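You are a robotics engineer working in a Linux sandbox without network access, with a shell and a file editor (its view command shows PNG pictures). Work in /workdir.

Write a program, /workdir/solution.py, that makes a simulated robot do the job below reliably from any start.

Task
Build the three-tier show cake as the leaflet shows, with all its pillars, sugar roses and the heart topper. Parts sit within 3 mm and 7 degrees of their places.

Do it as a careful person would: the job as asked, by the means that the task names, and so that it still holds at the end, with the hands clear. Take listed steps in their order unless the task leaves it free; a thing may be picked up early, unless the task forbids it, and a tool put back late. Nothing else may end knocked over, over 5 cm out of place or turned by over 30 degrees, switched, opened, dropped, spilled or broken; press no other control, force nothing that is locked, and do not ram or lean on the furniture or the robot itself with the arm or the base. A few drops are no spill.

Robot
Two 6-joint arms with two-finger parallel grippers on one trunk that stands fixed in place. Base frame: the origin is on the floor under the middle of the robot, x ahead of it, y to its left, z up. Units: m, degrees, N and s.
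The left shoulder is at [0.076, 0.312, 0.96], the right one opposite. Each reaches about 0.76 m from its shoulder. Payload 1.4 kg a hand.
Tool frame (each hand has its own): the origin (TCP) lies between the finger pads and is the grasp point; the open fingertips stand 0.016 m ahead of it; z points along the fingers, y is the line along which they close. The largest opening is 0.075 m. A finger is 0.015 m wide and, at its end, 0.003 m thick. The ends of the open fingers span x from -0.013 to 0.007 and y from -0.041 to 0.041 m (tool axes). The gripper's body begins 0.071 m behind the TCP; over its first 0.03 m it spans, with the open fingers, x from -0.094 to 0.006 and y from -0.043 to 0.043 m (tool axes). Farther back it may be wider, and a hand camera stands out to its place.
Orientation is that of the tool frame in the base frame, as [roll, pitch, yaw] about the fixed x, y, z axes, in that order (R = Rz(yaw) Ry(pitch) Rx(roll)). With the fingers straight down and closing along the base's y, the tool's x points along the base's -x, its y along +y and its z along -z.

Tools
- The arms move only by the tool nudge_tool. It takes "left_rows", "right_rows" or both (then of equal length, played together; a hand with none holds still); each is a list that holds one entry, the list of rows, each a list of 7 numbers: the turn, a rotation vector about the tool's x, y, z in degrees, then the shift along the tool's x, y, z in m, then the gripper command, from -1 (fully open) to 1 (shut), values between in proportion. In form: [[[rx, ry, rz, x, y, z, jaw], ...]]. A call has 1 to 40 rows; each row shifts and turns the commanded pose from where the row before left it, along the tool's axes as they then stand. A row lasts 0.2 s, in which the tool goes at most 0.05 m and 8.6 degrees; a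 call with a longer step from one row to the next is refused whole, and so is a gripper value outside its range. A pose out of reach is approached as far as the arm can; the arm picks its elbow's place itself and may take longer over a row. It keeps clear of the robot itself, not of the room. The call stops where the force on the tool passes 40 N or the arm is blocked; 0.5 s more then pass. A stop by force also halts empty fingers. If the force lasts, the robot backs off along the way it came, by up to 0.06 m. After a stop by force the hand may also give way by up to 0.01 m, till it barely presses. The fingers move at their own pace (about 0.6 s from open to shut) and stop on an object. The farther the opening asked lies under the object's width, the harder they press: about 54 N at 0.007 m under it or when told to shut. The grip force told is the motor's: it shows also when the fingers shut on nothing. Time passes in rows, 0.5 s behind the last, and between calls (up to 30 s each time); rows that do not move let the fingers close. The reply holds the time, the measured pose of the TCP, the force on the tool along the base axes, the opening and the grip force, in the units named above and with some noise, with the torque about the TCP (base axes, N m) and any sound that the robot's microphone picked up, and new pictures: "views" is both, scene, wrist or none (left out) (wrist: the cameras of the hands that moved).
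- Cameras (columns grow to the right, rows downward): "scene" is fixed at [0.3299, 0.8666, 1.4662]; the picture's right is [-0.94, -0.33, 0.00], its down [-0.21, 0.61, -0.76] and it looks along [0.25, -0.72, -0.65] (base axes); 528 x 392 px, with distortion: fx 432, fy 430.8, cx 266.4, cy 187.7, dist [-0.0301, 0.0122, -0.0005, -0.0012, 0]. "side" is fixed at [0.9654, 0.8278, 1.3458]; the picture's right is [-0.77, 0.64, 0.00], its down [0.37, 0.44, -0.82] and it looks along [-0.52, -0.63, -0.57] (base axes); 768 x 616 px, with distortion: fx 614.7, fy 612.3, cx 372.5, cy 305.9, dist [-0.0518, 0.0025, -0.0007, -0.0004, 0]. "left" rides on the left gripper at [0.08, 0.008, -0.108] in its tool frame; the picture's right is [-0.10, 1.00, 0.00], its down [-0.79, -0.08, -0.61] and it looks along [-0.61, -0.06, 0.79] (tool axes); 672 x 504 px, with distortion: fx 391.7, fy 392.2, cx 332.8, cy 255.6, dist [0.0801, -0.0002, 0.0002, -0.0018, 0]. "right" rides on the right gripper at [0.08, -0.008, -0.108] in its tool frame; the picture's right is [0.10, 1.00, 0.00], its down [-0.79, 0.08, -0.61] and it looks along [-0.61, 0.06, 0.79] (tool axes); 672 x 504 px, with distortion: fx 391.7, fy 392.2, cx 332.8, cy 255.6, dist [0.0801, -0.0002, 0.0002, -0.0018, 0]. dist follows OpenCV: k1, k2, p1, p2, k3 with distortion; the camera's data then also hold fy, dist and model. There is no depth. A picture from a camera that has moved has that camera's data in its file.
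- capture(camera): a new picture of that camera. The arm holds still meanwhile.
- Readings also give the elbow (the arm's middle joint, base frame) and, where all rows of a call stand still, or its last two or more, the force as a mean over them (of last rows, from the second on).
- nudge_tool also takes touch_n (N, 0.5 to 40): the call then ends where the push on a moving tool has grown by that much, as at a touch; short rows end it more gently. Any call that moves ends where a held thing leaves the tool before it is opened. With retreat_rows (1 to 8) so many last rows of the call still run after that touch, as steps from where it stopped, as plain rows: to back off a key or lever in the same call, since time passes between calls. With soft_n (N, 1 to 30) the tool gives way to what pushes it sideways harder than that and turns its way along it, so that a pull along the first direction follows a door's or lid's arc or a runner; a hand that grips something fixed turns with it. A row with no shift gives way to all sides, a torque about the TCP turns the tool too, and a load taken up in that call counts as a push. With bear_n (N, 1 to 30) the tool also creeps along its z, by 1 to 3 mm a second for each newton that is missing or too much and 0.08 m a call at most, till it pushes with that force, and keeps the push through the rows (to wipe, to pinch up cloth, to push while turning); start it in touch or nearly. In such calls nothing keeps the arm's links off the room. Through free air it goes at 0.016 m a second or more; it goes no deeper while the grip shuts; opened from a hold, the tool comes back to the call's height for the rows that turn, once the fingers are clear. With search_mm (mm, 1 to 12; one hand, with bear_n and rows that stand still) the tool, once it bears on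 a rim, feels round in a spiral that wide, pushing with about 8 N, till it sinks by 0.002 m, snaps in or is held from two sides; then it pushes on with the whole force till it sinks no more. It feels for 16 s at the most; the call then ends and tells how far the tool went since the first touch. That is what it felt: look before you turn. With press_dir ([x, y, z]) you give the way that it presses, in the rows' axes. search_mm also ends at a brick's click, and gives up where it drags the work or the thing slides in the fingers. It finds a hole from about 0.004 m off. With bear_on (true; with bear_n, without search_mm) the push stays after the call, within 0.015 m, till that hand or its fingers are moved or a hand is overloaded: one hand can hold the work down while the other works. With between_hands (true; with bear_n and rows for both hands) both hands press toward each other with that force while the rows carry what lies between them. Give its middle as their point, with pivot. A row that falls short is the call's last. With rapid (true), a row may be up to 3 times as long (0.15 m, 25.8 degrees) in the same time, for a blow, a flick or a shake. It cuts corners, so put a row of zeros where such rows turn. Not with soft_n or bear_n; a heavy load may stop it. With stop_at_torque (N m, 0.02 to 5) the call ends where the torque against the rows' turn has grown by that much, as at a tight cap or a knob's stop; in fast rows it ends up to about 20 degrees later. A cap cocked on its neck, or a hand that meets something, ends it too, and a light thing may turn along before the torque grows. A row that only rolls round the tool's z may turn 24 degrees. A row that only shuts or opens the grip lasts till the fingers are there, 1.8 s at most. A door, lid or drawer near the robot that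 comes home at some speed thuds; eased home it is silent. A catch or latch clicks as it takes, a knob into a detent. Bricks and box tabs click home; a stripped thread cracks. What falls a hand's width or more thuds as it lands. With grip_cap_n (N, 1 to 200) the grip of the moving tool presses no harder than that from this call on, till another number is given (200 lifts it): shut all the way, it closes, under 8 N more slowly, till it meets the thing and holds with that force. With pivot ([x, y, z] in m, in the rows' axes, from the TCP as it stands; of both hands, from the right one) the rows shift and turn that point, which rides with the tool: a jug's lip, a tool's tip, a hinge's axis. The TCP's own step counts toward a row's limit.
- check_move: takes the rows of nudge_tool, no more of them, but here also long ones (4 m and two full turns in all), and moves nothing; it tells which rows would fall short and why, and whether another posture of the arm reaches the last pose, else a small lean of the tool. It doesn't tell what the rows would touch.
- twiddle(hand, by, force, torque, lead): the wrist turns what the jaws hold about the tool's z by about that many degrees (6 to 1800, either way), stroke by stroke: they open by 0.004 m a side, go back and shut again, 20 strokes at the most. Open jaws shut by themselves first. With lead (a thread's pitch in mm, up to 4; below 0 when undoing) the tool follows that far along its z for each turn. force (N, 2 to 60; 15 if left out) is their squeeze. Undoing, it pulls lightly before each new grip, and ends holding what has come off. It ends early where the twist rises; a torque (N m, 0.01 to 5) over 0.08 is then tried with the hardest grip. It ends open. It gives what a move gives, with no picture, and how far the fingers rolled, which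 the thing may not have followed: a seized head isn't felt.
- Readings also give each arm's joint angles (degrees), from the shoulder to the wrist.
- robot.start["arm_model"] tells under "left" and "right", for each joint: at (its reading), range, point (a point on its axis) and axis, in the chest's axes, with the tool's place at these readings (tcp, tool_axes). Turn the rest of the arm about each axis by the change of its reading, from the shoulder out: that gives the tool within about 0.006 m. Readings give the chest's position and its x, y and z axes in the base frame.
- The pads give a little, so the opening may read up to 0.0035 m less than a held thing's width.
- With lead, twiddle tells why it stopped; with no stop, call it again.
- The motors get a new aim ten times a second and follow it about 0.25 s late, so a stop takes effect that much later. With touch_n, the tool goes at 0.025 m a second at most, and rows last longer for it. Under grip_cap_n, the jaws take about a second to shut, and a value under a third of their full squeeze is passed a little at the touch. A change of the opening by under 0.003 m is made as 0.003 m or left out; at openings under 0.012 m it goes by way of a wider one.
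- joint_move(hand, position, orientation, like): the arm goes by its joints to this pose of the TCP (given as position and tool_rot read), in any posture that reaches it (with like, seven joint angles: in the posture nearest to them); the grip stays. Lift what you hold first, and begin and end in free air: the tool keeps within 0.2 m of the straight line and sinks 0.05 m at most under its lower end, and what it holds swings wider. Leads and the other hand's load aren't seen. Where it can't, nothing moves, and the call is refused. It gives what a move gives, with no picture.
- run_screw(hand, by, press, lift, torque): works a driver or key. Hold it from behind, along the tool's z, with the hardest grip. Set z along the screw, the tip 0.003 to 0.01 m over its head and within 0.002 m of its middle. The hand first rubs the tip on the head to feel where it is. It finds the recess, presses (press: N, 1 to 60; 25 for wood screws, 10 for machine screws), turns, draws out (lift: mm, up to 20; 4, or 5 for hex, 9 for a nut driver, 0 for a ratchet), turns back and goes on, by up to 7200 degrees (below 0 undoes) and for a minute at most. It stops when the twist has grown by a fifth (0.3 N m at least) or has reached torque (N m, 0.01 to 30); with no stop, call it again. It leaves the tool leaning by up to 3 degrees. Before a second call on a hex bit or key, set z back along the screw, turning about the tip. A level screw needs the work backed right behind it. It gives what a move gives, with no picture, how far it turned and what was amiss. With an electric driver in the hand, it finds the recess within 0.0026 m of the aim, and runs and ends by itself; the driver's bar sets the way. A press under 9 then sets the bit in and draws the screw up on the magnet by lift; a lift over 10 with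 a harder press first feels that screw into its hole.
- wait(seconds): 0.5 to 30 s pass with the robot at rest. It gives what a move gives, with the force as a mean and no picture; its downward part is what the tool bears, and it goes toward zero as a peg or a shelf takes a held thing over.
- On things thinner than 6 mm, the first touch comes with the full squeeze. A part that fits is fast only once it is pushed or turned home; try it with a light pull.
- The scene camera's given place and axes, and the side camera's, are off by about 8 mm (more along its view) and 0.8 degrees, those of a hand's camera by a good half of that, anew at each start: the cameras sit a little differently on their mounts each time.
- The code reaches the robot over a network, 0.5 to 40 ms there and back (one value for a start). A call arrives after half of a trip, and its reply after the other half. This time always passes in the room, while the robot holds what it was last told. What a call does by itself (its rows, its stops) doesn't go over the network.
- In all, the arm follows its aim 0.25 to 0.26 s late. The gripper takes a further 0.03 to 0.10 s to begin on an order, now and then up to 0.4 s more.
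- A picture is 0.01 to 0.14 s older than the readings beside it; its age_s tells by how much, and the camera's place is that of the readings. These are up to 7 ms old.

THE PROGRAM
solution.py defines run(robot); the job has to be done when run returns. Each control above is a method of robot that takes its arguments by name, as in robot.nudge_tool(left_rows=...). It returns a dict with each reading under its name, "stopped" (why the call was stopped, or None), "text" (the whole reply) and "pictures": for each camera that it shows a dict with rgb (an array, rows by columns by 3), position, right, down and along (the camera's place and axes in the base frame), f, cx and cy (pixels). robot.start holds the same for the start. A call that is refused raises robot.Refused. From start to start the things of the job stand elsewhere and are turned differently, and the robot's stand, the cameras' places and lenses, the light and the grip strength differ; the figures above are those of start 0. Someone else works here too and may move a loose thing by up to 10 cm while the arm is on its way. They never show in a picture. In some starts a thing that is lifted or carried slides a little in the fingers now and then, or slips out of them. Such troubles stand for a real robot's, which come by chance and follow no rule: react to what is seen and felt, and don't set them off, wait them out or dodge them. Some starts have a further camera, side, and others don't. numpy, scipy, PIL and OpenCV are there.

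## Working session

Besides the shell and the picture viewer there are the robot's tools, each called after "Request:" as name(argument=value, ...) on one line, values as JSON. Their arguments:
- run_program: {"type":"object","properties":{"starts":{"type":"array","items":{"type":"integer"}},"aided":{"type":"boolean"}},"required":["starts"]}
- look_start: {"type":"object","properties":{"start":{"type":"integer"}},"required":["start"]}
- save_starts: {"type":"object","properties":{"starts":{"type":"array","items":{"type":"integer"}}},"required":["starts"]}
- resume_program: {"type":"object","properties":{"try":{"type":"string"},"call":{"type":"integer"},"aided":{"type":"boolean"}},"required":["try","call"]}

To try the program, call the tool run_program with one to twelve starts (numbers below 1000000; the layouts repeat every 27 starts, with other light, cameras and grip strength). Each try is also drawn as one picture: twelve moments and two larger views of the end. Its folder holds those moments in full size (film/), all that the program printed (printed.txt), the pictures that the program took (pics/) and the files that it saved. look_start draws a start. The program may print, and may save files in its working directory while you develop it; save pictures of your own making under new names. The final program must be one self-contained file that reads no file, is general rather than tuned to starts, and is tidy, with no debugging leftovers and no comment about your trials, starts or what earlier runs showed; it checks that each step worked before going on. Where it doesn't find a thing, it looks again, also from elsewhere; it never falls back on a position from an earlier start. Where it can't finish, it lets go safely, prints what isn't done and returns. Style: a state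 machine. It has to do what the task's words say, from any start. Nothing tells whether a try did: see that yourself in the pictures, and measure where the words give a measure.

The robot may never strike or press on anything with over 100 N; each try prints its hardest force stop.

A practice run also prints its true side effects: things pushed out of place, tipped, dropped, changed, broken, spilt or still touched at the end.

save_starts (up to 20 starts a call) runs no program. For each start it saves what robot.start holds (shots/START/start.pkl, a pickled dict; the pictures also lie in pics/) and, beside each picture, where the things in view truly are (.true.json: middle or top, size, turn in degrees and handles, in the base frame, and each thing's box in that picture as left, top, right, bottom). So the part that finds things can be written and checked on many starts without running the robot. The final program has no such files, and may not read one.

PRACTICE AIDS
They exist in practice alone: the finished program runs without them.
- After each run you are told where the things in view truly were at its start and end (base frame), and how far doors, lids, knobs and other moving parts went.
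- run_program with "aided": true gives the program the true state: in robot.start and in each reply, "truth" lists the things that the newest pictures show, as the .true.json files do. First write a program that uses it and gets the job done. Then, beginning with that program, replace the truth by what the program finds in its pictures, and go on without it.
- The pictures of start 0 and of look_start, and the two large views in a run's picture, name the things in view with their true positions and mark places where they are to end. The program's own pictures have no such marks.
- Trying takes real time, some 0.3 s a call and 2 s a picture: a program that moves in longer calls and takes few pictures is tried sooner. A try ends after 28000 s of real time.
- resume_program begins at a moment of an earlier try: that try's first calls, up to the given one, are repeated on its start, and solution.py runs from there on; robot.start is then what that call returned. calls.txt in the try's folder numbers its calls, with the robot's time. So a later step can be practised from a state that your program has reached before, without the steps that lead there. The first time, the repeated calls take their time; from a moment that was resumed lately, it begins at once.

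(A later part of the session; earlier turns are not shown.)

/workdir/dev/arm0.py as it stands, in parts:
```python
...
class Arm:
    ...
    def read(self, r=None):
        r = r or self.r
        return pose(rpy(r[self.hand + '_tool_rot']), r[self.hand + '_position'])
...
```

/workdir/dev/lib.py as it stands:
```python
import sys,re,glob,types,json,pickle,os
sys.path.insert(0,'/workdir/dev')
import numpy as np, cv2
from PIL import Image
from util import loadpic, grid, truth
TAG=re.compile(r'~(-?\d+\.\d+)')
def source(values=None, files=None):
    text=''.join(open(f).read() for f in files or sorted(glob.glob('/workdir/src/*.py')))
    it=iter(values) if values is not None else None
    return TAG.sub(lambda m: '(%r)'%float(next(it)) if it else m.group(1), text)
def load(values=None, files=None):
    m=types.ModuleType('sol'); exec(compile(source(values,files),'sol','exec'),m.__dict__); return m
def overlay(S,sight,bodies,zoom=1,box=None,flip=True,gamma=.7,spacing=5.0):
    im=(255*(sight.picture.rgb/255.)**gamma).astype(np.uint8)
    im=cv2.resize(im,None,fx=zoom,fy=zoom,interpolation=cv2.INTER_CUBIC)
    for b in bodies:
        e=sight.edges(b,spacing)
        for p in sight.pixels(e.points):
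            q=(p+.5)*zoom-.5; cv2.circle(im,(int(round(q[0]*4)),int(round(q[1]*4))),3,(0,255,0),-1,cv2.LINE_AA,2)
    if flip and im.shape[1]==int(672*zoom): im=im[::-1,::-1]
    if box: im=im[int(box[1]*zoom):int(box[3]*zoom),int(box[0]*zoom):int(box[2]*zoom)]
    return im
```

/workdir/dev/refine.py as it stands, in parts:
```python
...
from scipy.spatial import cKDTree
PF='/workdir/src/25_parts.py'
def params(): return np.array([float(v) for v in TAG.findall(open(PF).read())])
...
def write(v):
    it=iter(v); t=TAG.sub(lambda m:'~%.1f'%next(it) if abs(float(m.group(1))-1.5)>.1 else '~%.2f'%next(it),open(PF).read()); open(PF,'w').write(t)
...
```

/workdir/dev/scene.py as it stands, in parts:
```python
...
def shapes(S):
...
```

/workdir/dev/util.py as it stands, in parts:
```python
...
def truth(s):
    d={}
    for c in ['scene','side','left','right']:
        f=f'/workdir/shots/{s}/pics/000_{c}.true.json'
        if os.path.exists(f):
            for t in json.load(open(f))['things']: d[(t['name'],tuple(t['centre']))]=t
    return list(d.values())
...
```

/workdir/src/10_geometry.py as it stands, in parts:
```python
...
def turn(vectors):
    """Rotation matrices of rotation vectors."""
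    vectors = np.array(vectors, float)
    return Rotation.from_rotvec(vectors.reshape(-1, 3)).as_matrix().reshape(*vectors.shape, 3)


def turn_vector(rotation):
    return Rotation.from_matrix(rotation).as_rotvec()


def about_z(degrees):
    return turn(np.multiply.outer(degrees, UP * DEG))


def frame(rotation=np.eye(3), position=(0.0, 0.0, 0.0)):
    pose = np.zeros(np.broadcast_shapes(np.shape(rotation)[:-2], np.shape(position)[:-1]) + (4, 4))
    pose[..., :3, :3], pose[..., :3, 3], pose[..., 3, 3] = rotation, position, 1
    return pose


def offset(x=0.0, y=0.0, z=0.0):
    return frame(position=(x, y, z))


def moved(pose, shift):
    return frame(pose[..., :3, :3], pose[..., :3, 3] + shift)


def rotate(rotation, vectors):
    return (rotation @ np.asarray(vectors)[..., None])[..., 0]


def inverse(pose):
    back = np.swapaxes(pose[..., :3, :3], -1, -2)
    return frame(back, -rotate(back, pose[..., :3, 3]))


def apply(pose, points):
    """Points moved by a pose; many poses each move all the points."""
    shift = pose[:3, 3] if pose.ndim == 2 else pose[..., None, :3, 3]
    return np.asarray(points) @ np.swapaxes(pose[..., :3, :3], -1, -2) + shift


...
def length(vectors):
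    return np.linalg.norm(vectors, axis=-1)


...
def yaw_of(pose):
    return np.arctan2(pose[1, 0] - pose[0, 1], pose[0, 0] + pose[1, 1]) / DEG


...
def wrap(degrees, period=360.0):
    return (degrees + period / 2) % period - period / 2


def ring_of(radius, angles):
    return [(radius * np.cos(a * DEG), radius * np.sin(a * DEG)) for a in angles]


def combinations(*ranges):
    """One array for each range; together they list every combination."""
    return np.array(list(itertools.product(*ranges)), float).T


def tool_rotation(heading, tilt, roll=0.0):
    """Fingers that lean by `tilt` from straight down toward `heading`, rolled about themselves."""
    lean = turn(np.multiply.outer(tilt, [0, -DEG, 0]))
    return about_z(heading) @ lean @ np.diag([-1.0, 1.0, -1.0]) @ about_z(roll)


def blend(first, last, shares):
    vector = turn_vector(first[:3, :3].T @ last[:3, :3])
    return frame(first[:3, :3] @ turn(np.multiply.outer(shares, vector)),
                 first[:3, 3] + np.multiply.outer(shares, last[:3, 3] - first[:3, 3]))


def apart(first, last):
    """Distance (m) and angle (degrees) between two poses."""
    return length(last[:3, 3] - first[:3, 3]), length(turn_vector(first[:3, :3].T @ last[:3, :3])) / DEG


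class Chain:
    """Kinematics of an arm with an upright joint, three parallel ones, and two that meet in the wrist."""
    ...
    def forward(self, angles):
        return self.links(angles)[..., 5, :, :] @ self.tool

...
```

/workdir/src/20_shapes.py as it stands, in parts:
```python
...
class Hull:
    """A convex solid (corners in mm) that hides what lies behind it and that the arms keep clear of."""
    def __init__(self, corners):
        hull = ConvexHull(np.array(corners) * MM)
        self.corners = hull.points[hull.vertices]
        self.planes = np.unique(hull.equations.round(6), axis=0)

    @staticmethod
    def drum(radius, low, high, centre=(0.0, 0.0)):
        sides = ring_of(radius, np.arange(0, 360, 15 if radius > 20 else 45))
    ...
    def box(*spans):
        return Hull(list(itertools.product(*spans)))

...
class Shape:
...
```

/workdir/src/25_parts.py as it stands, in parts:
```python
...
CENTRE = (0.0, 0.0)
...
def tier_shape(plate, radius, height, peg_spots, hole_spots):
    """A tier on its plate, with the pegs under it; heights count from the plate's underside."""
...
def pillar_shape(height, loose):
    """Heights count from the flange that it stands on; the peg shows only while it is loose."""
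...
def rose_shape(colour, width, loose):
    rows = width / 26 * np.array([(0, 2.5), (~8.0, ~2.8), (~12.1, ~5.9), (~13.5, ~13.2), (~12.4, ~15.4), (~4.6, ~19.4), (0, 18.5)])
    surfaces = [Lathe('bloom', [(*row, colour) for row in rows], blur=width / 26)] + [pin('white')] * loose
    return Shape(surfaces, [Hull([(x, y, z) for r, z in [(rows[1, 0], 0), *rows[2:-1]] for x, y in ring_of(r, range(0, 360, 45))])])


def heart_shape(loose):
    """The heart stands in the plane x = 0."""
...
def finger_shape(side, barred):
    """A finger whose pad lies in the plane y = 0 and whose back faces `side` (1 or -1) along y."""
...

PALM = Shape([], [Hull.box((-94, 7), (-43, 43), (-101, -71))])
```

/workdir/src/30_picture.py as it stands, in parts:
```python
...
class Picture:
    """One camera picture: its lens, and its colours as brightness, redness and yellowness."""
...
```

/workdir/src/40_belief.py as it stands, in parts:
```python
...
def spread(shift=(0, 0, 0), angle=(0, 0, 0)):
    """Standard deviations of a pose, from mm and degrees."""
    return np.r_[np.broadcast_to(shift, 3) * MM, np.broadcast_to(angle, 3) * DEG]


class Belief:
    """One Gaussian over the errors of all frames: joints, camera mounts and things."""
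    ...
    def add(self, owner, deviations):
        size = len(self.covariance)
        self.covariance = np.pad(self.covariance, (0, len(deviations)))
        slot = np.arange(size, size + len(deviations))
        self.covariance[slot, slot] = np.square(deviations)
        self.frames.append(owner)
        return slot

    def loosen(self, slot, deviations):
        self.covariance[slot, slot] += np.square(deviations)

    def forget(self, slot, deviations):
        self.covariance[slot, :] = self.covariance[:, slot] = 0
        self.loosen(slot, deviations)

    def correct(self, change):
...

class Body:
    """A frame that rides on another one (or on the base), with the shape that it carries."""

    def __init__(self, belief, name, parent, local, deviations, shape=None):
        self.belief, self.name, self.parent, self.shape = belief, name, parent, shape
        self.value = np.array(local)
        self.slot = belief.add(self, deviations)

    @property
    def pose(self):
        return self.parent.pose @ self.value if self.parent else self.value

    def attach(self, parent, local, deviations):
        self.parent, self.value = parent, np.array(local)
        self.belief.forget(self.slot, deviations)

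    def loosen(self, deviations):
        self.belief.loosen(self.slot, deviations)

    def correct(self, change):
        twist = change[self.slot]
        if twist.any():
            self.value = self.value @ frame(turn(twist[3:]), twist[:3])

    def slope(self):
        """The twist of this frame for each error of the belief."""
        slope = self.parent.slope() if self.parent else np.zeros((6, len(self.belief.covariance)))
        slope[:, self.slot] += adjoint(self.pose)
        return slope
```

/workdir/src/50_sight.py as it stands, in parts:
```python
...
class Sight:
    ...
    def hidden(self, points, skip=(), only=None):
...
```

```bash
cd /workdir && python3 - <<'E'
s=open('src/20_shapes.py').read()
s=s.replace('''        self.planes = np.unique(hull.equations.round(6), axis=0)
''','''        self.planes = np.unique(hull.equations.round(6), axis=0)
        self.middle = (self.corners.min(0) + self.corners.max(0)) / 2
        self.radius = length(self.corners - self.middle).max()
''')
open('src/20_shapes.py','w').write(s)
s=open('src/25_parts.py').read()
s=s[:s.index("PALM = Shape")]+'''def palm_shape(camera):
    """The gripper's body, its motor and the camera on its bracket."""
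    around = np.array(list(itertools.product((-1, 1), repeat=3)))
    motor = [(x - 44, y, z) for x, y in ring_of(33, range(0, 360, 45)) for z in (-101, -215)]
    return Shape([], [Hull.box((-94, 7), (-46, 46), (-101, -71)), Hull(motor), Hull(camera / MM + (6, 0, -8) + 15 * around),
                      Hull([*(camera / MM + 6 * around), *((-20, 0, -135) + 6 * around)])])


def finger_balls():
    """Rows of x, y, z, radius and wanted clearance for a finger whose back faces +y."""
    levels = ((15.5, -6, 0, 3, 2.5), (2, -18, 0, 5, 3), (-12, -30, 0, 7.5, 3), (-31, -47, 1, 16, 3),
              (-50, -64, 2, 24, 3), (-68, -94, 2, 26, 3))
    return np.array([(x, y, z, 0, need) for z, far, pad, back, need in levels
                     for x in np.linspace(far, 6.5, 2 + int(-far / 17)) for y in (pad, back)]) * MM


def palm_balls(camera):
    rows = [(x, y, z, 0, 7) for x in (7, -27, -60, -94) for y in (-43, -14, 14, 43) for z in (-71, -101)]
    rows += [(-44, 0, z, 34, 10) for z in (-120, -155, -190)]
    rows += [(*(camera / MM + (6, 0, -8)), 18, 7), (55, camera[1] / MM, -122, 8, 7), (25, 0, -128, 8, 7)]
    return np.array(rows) * MM
'''
open('src/25_parts.py','w').write(s)
s=open('src/40_belief.py').read()
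s=s.replace('''    def forget(self, slot, deviations):
        self.covariance[slot, :] = self.covariance[:, slot] = 0
        self.loosen(slot, deviations)
''','''    def forget(self, slot, deviations, keep=0.0):
        self.covariance[slot, :] *= keep
        self.covariance[:, slot] *= keep
        self.loosen(slot, np.sqrt(1 - keep ** 2) * deviations)
''')
s=s.replace('''class Body:
    """A frame that rides on another one (or on the base), with the shape that it carries."""
''','''class Solid:
    """A shape at a fixed pose; what lies within `halo` of it counts as hidden."""

    def __init__(self, pose, shape, halo=0.0):
        self.pose, self.shape, self.halo = pose, shape, halo


class Body:
    """A frame that rides on another one (or on the base), with the shape that it carries."""
    halo = 0.0
''')
s+='''

class Joints:
    """The tool's frame as the errors of an arm's foot and of its joint readings place it."""

    def __init__(self, belief, chain):
        self.chain, self.angles = chain, chain.rest
        self.foot = Body(belief, 'foot', None, offset(*chain.points[0]), spread(4, 0.5))
        self.value = np.zeros(6)
        self.slot = belief.add(self, np.radians([0.8, 0.7, 0.8, 2.2, 1.3, 3.0]))

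    @property
    def stand(self):
        return self.foot.pose @ offset(*-self.chain.points[0])

    def links(self, angles):
        return self.stand @ self.chain.links(angles + self.value)

    @property
    def pose(self):
        return self.links(self.angles)[5] @ self.chain.tool

    def correct(self, change):
        self.value = self.value + change[self.slot]

    def slope(self):
        links, slope = self.links(self.angles), self.foot.slope()
        axes = rotate(links[:, :3, :3], self.chain.axes)
        points = rotate(links[:, :3, :3], self.chain.points) + links[:, :3, 3]
        slope[:, self.slot] += np.c_[np.cross(points, axes), axes].T
        return slope
'''
open('src/40_belief.py','w').write(s)
E
cat > src/60_hand.py <<'E'


# ---------------------------------------------------------------- the arms

OPEN = 75 * MM


class Blocked(Exception):
    """A move can't be made, or it met something."""


class Hand:
    """One arm with its gripper and camera. Poses given to it are true ones, not read ones."""
    SLACK = spread(1.5, 0.25)
    LINK_RADIUS = 42 * MM

    def __init__(self, robot, belief, side):
        self.robot, self.belief, self.side = robot, belief, side
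        self.chain = Chain(robot.start, side)
        self.joints = Joints(belief, self.chain)
        self.tool = Body(belief, 'tool', self.joints, np.eye(4), self.SLACK)
        self.reading = self.chain.tool
        self.take_readings(robot.start)
        self.command, self.opening, self.home, self.load = self.reading, self.gap, self.angles, None
        self.mount = inverse(self.reading) @ Picture(robot.start['pictures'][side]).read_pose
        self.camera = Body(belief, 'camera', self.tool, self.mount, spread((2.6, 2.8, 5.5), 0.4))
        self.palm, self.palm_balls = palm_shape(self.mount[:3, 3]), palm_balls(self.mount[:3, 3])
        self.finger_shapes = {sign: finger_shape(sign, (sign > 0) == (side == 'left')) for sign in (-1, 1)}
        self.bones = [(1, *self.chain.points[1:3]), (2, *self.chain.points[2:4]), (3, self.chain.points[3], self.chain.wrist)]
        corners = np.array(list(itertools.product((-1, 1), repeat=3))) * self.LINK_RADIUS * 0.85
        self.bone_shapes = [Shape([], [Hull(np.r_[first + corners, last + corners] / MM)]) for _, first, last in self.bones]

    @property
    def angles(self):
        return self.joints.angles

    def take_readings(self, reply):
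        rotation = Rotation.from_euler('xyz', reply[self.side + '_tool_rot'], degrees=True).as_matrix()
        self.gap, self.squeeze = reply[self.side + '_finger_gap'], reply[self.side + '_grip_force']
        self.force = np.array(reply[self.side + '_contact_force'])
        self.note_pose(frame(rotation, reply[self.side + '_position']))

    def note_pose(self, reading):
        """What pictures told of the arm's slack holds the less the farther it moves."""
        distance, angle = apart(self.reading, reading)
        keep = np.exp(-distance / 0.12 - angle / 40)
        self.belief.forget(self.tool.slot, self.SLACK, keep)
        self.tool.value = blend(np.eye(4), self.tool.value, keep)
        angles = self.chain.solve(reading)
        self.reading = reading
        if np.isfinite(angles).all():
            self.joints.angles = angles

    def picture(self):
        picture = Picture(self.robot.capture(camera=self.side)['pictures'][self.side])
        self.note_pose(picture.read_pose @ inverse(self.mount))
        return picture

    def solve(self, goals):
        """Joint readings at which the tool truly stands at these poses."""
        return self.chain.solve(inverse(self.joints.stand) @ goals @ inverse(self.tool.value)) - self.joints.value

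    def pose_at(self, angles):
        return self.joints.links(angles)[..., 5, :, :] @ self.chain.tool @ self.tool.value

    def solids(self, angles=None, gap=None):
        """The arm's shapes; the two fingers come first."""
        angles, gap = self.angles if angles is None else angles, self.gap if gap is None else gap
        tool, links = self.pose_at(angles), self.joints.links(angles)
        return ([Solid(tool @ offset(y=sign * gap / 2), shape, 1.5 * MM) for sign, shape in self.finger_shapes.items()]
                + [Solid(tool, self.palm, 3 * MM)]
                + [Solid(links[bone[0]], shape, 5 * MM) for bone, shape in zip(self.bones, self.bone_shapes)])

    def balls(self, angles, gap, load=np.zeros((0, 5))):
        """For each posture the centres of balls that cover the arm, then their radii and wanted clearances."""
        finger = finger_balls() + (0, gap / 2, 0, 0, 0)
        rows = np.r_[finger, finger * (1, -1, 1, 1, 1), self.palm_balls, load]
        links = self.joints.links(angles)
        centres = [apply(links[:, 5] @ self.chain.tool @ self.tool.value, rows[:, :3])]
        for (link, first, last), shares in zip(self.bones, ((0.7,), np.arange(0, 1, 0.2), (0.0, 1.0))):
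            centres.append(apply(links[:, link], first + np.outer(shares, last - first)))
        centres = np.concatenate(centres, 1)
        extra = np.ones(centres.shape[1] - len(rows))
        return centres, np.r_[rows[:, 3], extra * self.LINK_RADIUS], np.r_[rows[:, 4], extra * 12 * MM]

    def play(self, poses, **options):
        """Sends the arm through poses as its motors read them, one for each row."""
        jaw = float(np.clip(1 - 2 * self.opening / OPEN, -1, 1))
        for first in range(0, len(poses), 40):
            steps = inverse(np.array([self.command, *poses[first:first + 40]])[:-1]) @ poses[first:first + 40]
            rows = np.c_[turn_vector(steps[:, :3, :3]) / DEG, steps[:, :3, 3], np.full(len(steps), jaw)]
            reply = self.robot.nudge_tool(**{self.side + '_rows': [rows.tolist()]}, views='none', **options)
            self.command = poses[first:first + 40][-1]
            self.take_readings(reply)
            distance, angle = apart(self.command, self.reading)
            if reply['stopped'] or distance > 45 * MM or angle > 10:
                self.command = self.reading
                raise Blocked(f'the {self.side} arm stopped: {reply["stopped"] or "it lags behind"}')

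    @staticmethod
    def stepped(first, last, pace, swing=7.0):
        distance, angle = apart(first, last)
        count = int(max(distance / pace, angle / swing)) + 1
        return blend(first, last, np.arange(1, count + 1) / count)

    def follow(self, postures):
        """Moves straight in joint space through the postures."""
        pace, swing = (25 * MM, 6.0) if self.load else (40 * MM, 8.0)
        poses = [self.command]
        for first, last in zip([self.angles, *postures], postures):
            fine = self.chain.forward(np.linspace(first, last, int(np.abs(last - first).max() / DEG) + 2))
            for pose, following in zip(fine[1:], [*fine[2:], None]):
                if following is None or max(np.divide(apart(poses[-1], following), (pace, swing))) > 1:
                    poses.extend(self.stepped(poses[-1], pose, 45 * MM, 8.4))
        self.play(np.array(poses[1:]))

    def slide(self, goal, pace=12 * MM, **options):
        """Moves straight to a pose, leading it by as much as the arm now trails its command."""
        angles = self.solve(goal)
        if self.chain.leeway(angles) < 1:
            raise Blocked(f'a pose lies out of the {self.side} arm\'s reach')
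        aim = self.chain.forward(angles)
        lead = turn_vector(self.command[:3, :3] @ self.reading[:3, :3].T)
        aim = frame(turn(np.clip(lead, -2 * DEG, 2 * DEG)) @ aim[:3, :3],
                    aim[:3, 3] + np.clip(self.command[:3, 3] - self.reading[:3, 3], -15 * MM, 15 * MM))
        self.play(self.stepped(self.command, aim, pace), **options)

    def settle(self, goal, across=0.6 * MM, height=1.2 * MM, pace=12 * MM, rounds=7):
        """Slides again and again until the readings say that the tool is there."""
        for _ in range(rounds):
            miss = goal[:3, 3] - self.tool.pose[:3, 3]
            if length(miss[:2]) < across and abs(miss[2]) < height and apart(goal, self.tool.pose)[1] < 1:
                return
            self.slide(goal, pace)

    def grip(self, opening, force=None):
        self.opening = opening
        self.play(np.array([self.command] * (3 if force else 1)), **({'grip_cap_n': force} if force else {}))
E
cat > src/55_things.py <<'E'


# ---------------------------------------------------------------- the parts and how they may be held

TABLE = 0.74
ON_TABLE = spread((1, 1, 0), (0, 0, 1))
IN_HOLE = spread((0.3, 0.3, 0.2), (0.6, 0.6, 1))
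AZIMUTHS = np.arange(0, 360, 5)


class Part(Body):
    """A thing that goes onto the cake. Its origin lies in the middle of the face that it rests on."""
    symmetry = len(AZIMUTHS)
    peg_spots = [CENTRE]
    back_off = (25 * MM, 25 * MM)
    placed = False

    def __init__(self, belief, name, parent, local, deviations):
        super().__init__(belief, name, parent, local, deviations, self.shape_when(loose=False))

    @property
    def peg_tips(self):
        return np.array([(*spot, -self.peg) for spot in self.peg_spots])

    @property
    def balls(self):
        points = np.concatenate([hull.corners for hull in self.shape.hulls] + [self.peg_tips])
        return np.c_[points, np.zeros(len(points)), np.full(len(points), 3 * MM)]

    def approach(self, grasps):
        """Where the open hand comes from, and goes back to."""
        return moved(grasps, self.back_off[1] * UP - self.back_off[0] * grasps[..., :3, 2])

    @staticmethod
    def pinches(tilts, pad, tip_heights):
        """Grips that have the part's axis run through the point `pad` of the tool and the fingertips at a height."""
        rotation = tool_rotation(0.0, tilts)
        position = -rotate(rotation, np.array(pad) * MM)
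        position[:, 2] = tip_heights * MM - rotate(rotation, np.array([6.5, 0, 15.5]) * MM)[:, 2]
        return frame(about_z(AZIMUTHS)) @ frame(rotation, position)[:, None]


class Rose(Part):
    peg, squeeze = 22 * MM, 30.0

    def __init__(self, belief, colour, *place):
        self.colour, self.width = colour, (36 if colour == 'red' else 26) * MM
        self.height, self.opening = self.width * 0.73, self.width + 20 * MM
        super().__init__(belief, colour + ' rose', *place)

    def shape_when(self, loose):
        return rose_shape(self.colour, self.width / MM, loose)

    def grips(self):
        tilts = np.arange(15.0, 76, 4)
        grips = self.pinches(tilts, (-3, 0, 8), self.height / MM - 13.5)
        return grips, np.repeat(((tilts - 42) / 25)[:, None] ** 2, len(AZIMUTHS), 1)


class Pillar(Part):
    peg, width, opening, squeeze = 26 * MM, 24 * MM, 44 * MM, 40.0

    def __init__(self, belief, name, height, *place):
        self.height = height * MM
        super().__init__(belief, name, *place)

    def shape_when(self, loose):
        return pillar_shape(self.height / MM, loose)

    def grips(self):
        tilts, depths = combinations(np.arange(20, 85, 4), (26, 34))
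        grips = self.pinches(tilts, (-3, 0, -2), self.height / MM - depths)
        return grips, np.repeat((((tilts - 45) / 25) ** 2 + (34 - depths) / 30)[:, None], len(AZIMUTHS), 1)


class Heart(Part):
    symmetry, peg, width, height, opening, squeeze = 2, 22 * MM, 48 * MM, 55 * MM, 68 * MM, 20.0

    def shape_when(self, loose):
        return heart_shape(loose)

    def grips(self):
        """By its two edges, from about straight in front or behind."""
        tilts = np.arange(20.0, 89, 3)
        skew = np.abs(wrap(AZIMUTHS, 180))
        cost = ((tilts[:, None] - 45) / 25) ** 2 + np.where(skew <= 15, (skew / 8) ** 2, np.inf)
        return self.pinches(tilts, (-3, 0, 4), 43.5 - 11.5 * np.cos(tilts * DEG) - 9.5 * np.sin(tilts * DEG)), cost


class Tier(Part):
    symmetry, peg, opening, squeeze = 3, 11 * MM, OPEN, 30.0
    back_off = (62 * MM, 0.0)

    def __init__(self, belief, name, size, peg_spots, hole_spots, *place):
        self.size, self.peg_spots, self.hole_spots = size, peg_spots, hole_spots
        self.height = self.width = size[2] * MM
        super().__init__(belief, name, *place)

    def shape_when(self, loose):
        return tier_shape(*self.size, self.peg_spots, self.hole_spots)

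    def grips(self):
        """Level fingers, one under the plate and one on the icing, that pass between two pegs."""
        reach = max(self.size[1] - 26, 30) + 15.5
        rotation = tool_rotation(0.0, np.array([89.0, 89.0]), np.array([-90.0, 90.0]))
        grips = frame(about_z(AZIMUTHS)) @ frame(rotation, (-reach * MM, 0, self.height / 2))[:, None]
        skew = np.abs(wrap(AZIMUTHS, 120))
        return grips, np.array([np.where(skew <= 35, (skew / 30) ** 2, np.inf)] * 2)
E
cat > src/70_plan.py <<'E'


# ---------------------------------------------------------------- planning

ROOM = [Solid(np.eye(4), Shape([], [Hull.box((250, 1500), (-1000, 1000), (0, TABLE / MM)),
                                    Hull.box((-150, 150), (-450, 450), (0, 865)),
                                    Hull.box((-100, 60), (-60, 60), (0, 1600))]))]


def clearance(hand, angles, gap, obstacles, load=np.zeros((0, 5)), margin=0.0):
    """For each posture the arm's least clearance, as a multiple of the wanted one (3 at the most)."""
    centres, radii, needs = hand.balls(np.atleast_2d(angles), gap, load)
    needs = np.maximum(needs, margin)
    ratio = np.full(centres.shape[:2], 3.0)
    for solid in obstacles:
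        local = apply(inverse(solid.pose), centres)
        for hull in solid.shape.hulls:
            rows, balls = np.nonzero(length(local - hull.middle) < hull.radius + radii + 3 * needs)
            room = hull.distance(local[rows, balls]) - radii[balls]
            ratio[rows, balls] = np.minimum(ratio[rows, balls], room / needs[balls])
    return ratio.min(1)


def strain(hand, poses, gap, obstacles, load=np.zeros((0, 5))):
    """What it costs the arm to stand at each pose: much near a joint's end or an obstacle."""
    angles = hand.solve(poses.reshape(-1, 4, 4))
    leeway = hand.chain.leeway(angles)
    cost, within = np.full(len(angles), np.inf), leeway > 5
    if within.any():
        room = clearance(hand, angles[within], gap, obstacles, load)
        cost[within] = (np.where(room > 0.5, np.maximum(1.6 - room, 0) ** 2 * 4, np.inf)
                        + 3 * np.maximum(1 - leeway[within] / 30, 0) ** 2)
    return cost.reshape(poses.shape[:-2])


class Transfer:
    """A way to take a part with one hand and set it down: the grip in the part's axes, and the part's turn on its seat."""

    def __init__(self, cost, hand, part, grip, yaw):
        self.cost, self.hand, self.part, self.grip, self.yaw = cost, hand, part, grip, yaw


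def handling_cost(hand, part, grasps, cost, obstacles):
    """Adds what it costs to come to each grasp with open fingers and to lift the part off its seat."""
    cost, approach = cost.copy(), part.approach(grasps)
    stages = ((grasps, part.opening), (approach, part.opening), (moved(grasps, (part.peg + 15 * MM) * UP), part.width),
              (moved(grasps, (approach - grasps)[..., :3, 3] / 2), part.opening))
    for poses, gap in stages:
        possible = np.isfinite(cost)
        cost[possible] += strain(hand, poses[possible], gap, obstacles) / 2
    return cost


def plan_transfer(hand, part, seat, obstacles):
    """The cheapest transfer of a part from where it is to a seat, or None."""
    grips, cost = part.grips()
    taking = handling_cost(hand, part, part.pose @ grips, cost, obstacles)
    setting = handling_cost(hand, part, seat @ grips, np.where(np.isfinite(cost), 0.0, np.inf), obstacles)
    period = len(AZIMUTHS) // part.symmetry
    total = np.array([taking + np.roll(setting, -k * period, 1) for k in range(part.symmetry)])
    k, style, azimuth = np.unravel_index(np.argmin(total), total.shape)
    if np.isfinite(total[k, style, azimuth]):
        return Transfer(total[k, style, azimuth], hand, part, grips[style, azimuth], k * 360 / part.symmetry)
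    return None
E
cat > dev/plan1.py <<'E'
from scene import *
import time
S=load(); SH=shapes(S)
class Fake: pass
def setup(s,dx=0,dy=0):
    r=Fake(); r.start=pickle.load(open(f'shots/{s}/start.pkl','rb')); B=S.Belief(); H={h:S.Hand(r,B,h) for h in('left','right')}
    T=truth(s); fixed=[]; parts=[]
    if not any(t['name'].startswith('medium') for t in T) or not any(t['name'].startswith('small d') for t in T): return None
    for k,p in poses(S,T):
        a=(None,p,S.IN_HOLE)
        if k=='large': p=S.moved(p,(dx,dy,0))
        if k in('large','prack','frack','riser'): fixed.append(S.Body(B,k,None,p,S.IN_HOLE,SH[k]))
        elif k in('pink','red','yellow'): parts.append(S.Rose(B,k,*a))
        elif k in('long','short'): parts.append(S.Pillar(B,k+' pillar',62 if k=='long' else 46,*a))
        elif k=='heart': parts.append(S.Heart(B,k,*a))
        elif k=='medium': parts.append(S.Tier(B,k,S.MEDIUM_SIZE,S.LONG_PILLAR_SPOTS,S.SHORT_PILLAR_SPOTS,*a))
        else: parts.append(S.Tier(B,k,S.SMALL_SIZE,S.SHORT_PILLAR_SPOTS,[],*a))
    return (H,fixed,parts) if len(parts)==14 else None
if __name__=='__main__':
  for s in range(int(sys.argv[1]),int(sys.argv[2])):
    x=setup(s) or (s+27<40 and setup(s+27))
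    if not x: continue
    H,fixed,parts=x; L=[b for b in fixed if b.name=='large'][0].pose; line=f'{s:2d} {L[0,3]:.2f} {S.yaw_of(L):3.0f}|'; t0=time.time()
    steps=[('red',(0,0),87)]+[('pink',p,87) for p in S.ROSE_SPOTS]+[('long',p,87) for p in S.LONG_PILLAR_SPOTS]+[('medium',(0,0),149),('yellow',(0,0),215)]+[('short',p,215) for p in S.SHORT_PILLAR_SPOTS]+[('small',(0,0),261),('heart',(0,0),317)]
    for k,spot,z in steps:
        seat=L@S.offset(*spot,z/1e3); C=[p for p in parts if p.name.startswith(k) and not p.placed]
        P=[t for p in C for h in H.values() for t in [S.plan_transfer(h,p,seat,S.ROOM+fixed+[o for o in parts if o is not p])] if t]
        if P:
            t=min(P,key=lambda t:t.cost); p=t.part; tilt=np.degrees(np.arccos(-t.grip[2,2])); line+=f' {k[0]}{t.hand.side[0].upper()}{tilt:.0f}:{t.cost:.0f}'
        else: p=C[0]; line+=f' {k[0]}------'
        p.value=seat; p.placed=True
    print(line,f'{time.time()-t0:.0f}s')
E
python3 dev/plan1.py 0 27
```

```text
Traceback (most recent call last):
  File "/workdir/dev/plan1.py", line 3, in <module>
    S=load(); SH=shapes(S)
  File "/workdir/dev/lib.py", line 12, in load
    m=types.ModuleType('sol'); exec(compile(source(values,files),'sol','exec'),m.__dict__); return m
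                               ~~~~^^^^^^^^^^^^^^^^^^^^^^^^^^^^^^^^^^^^^^^^^^^^^^^^^^^^^^^
  File "sol", line 955, in <module>
  File "sol", line 956, in Tier
NameError: name 'OPEN' is not defined
```

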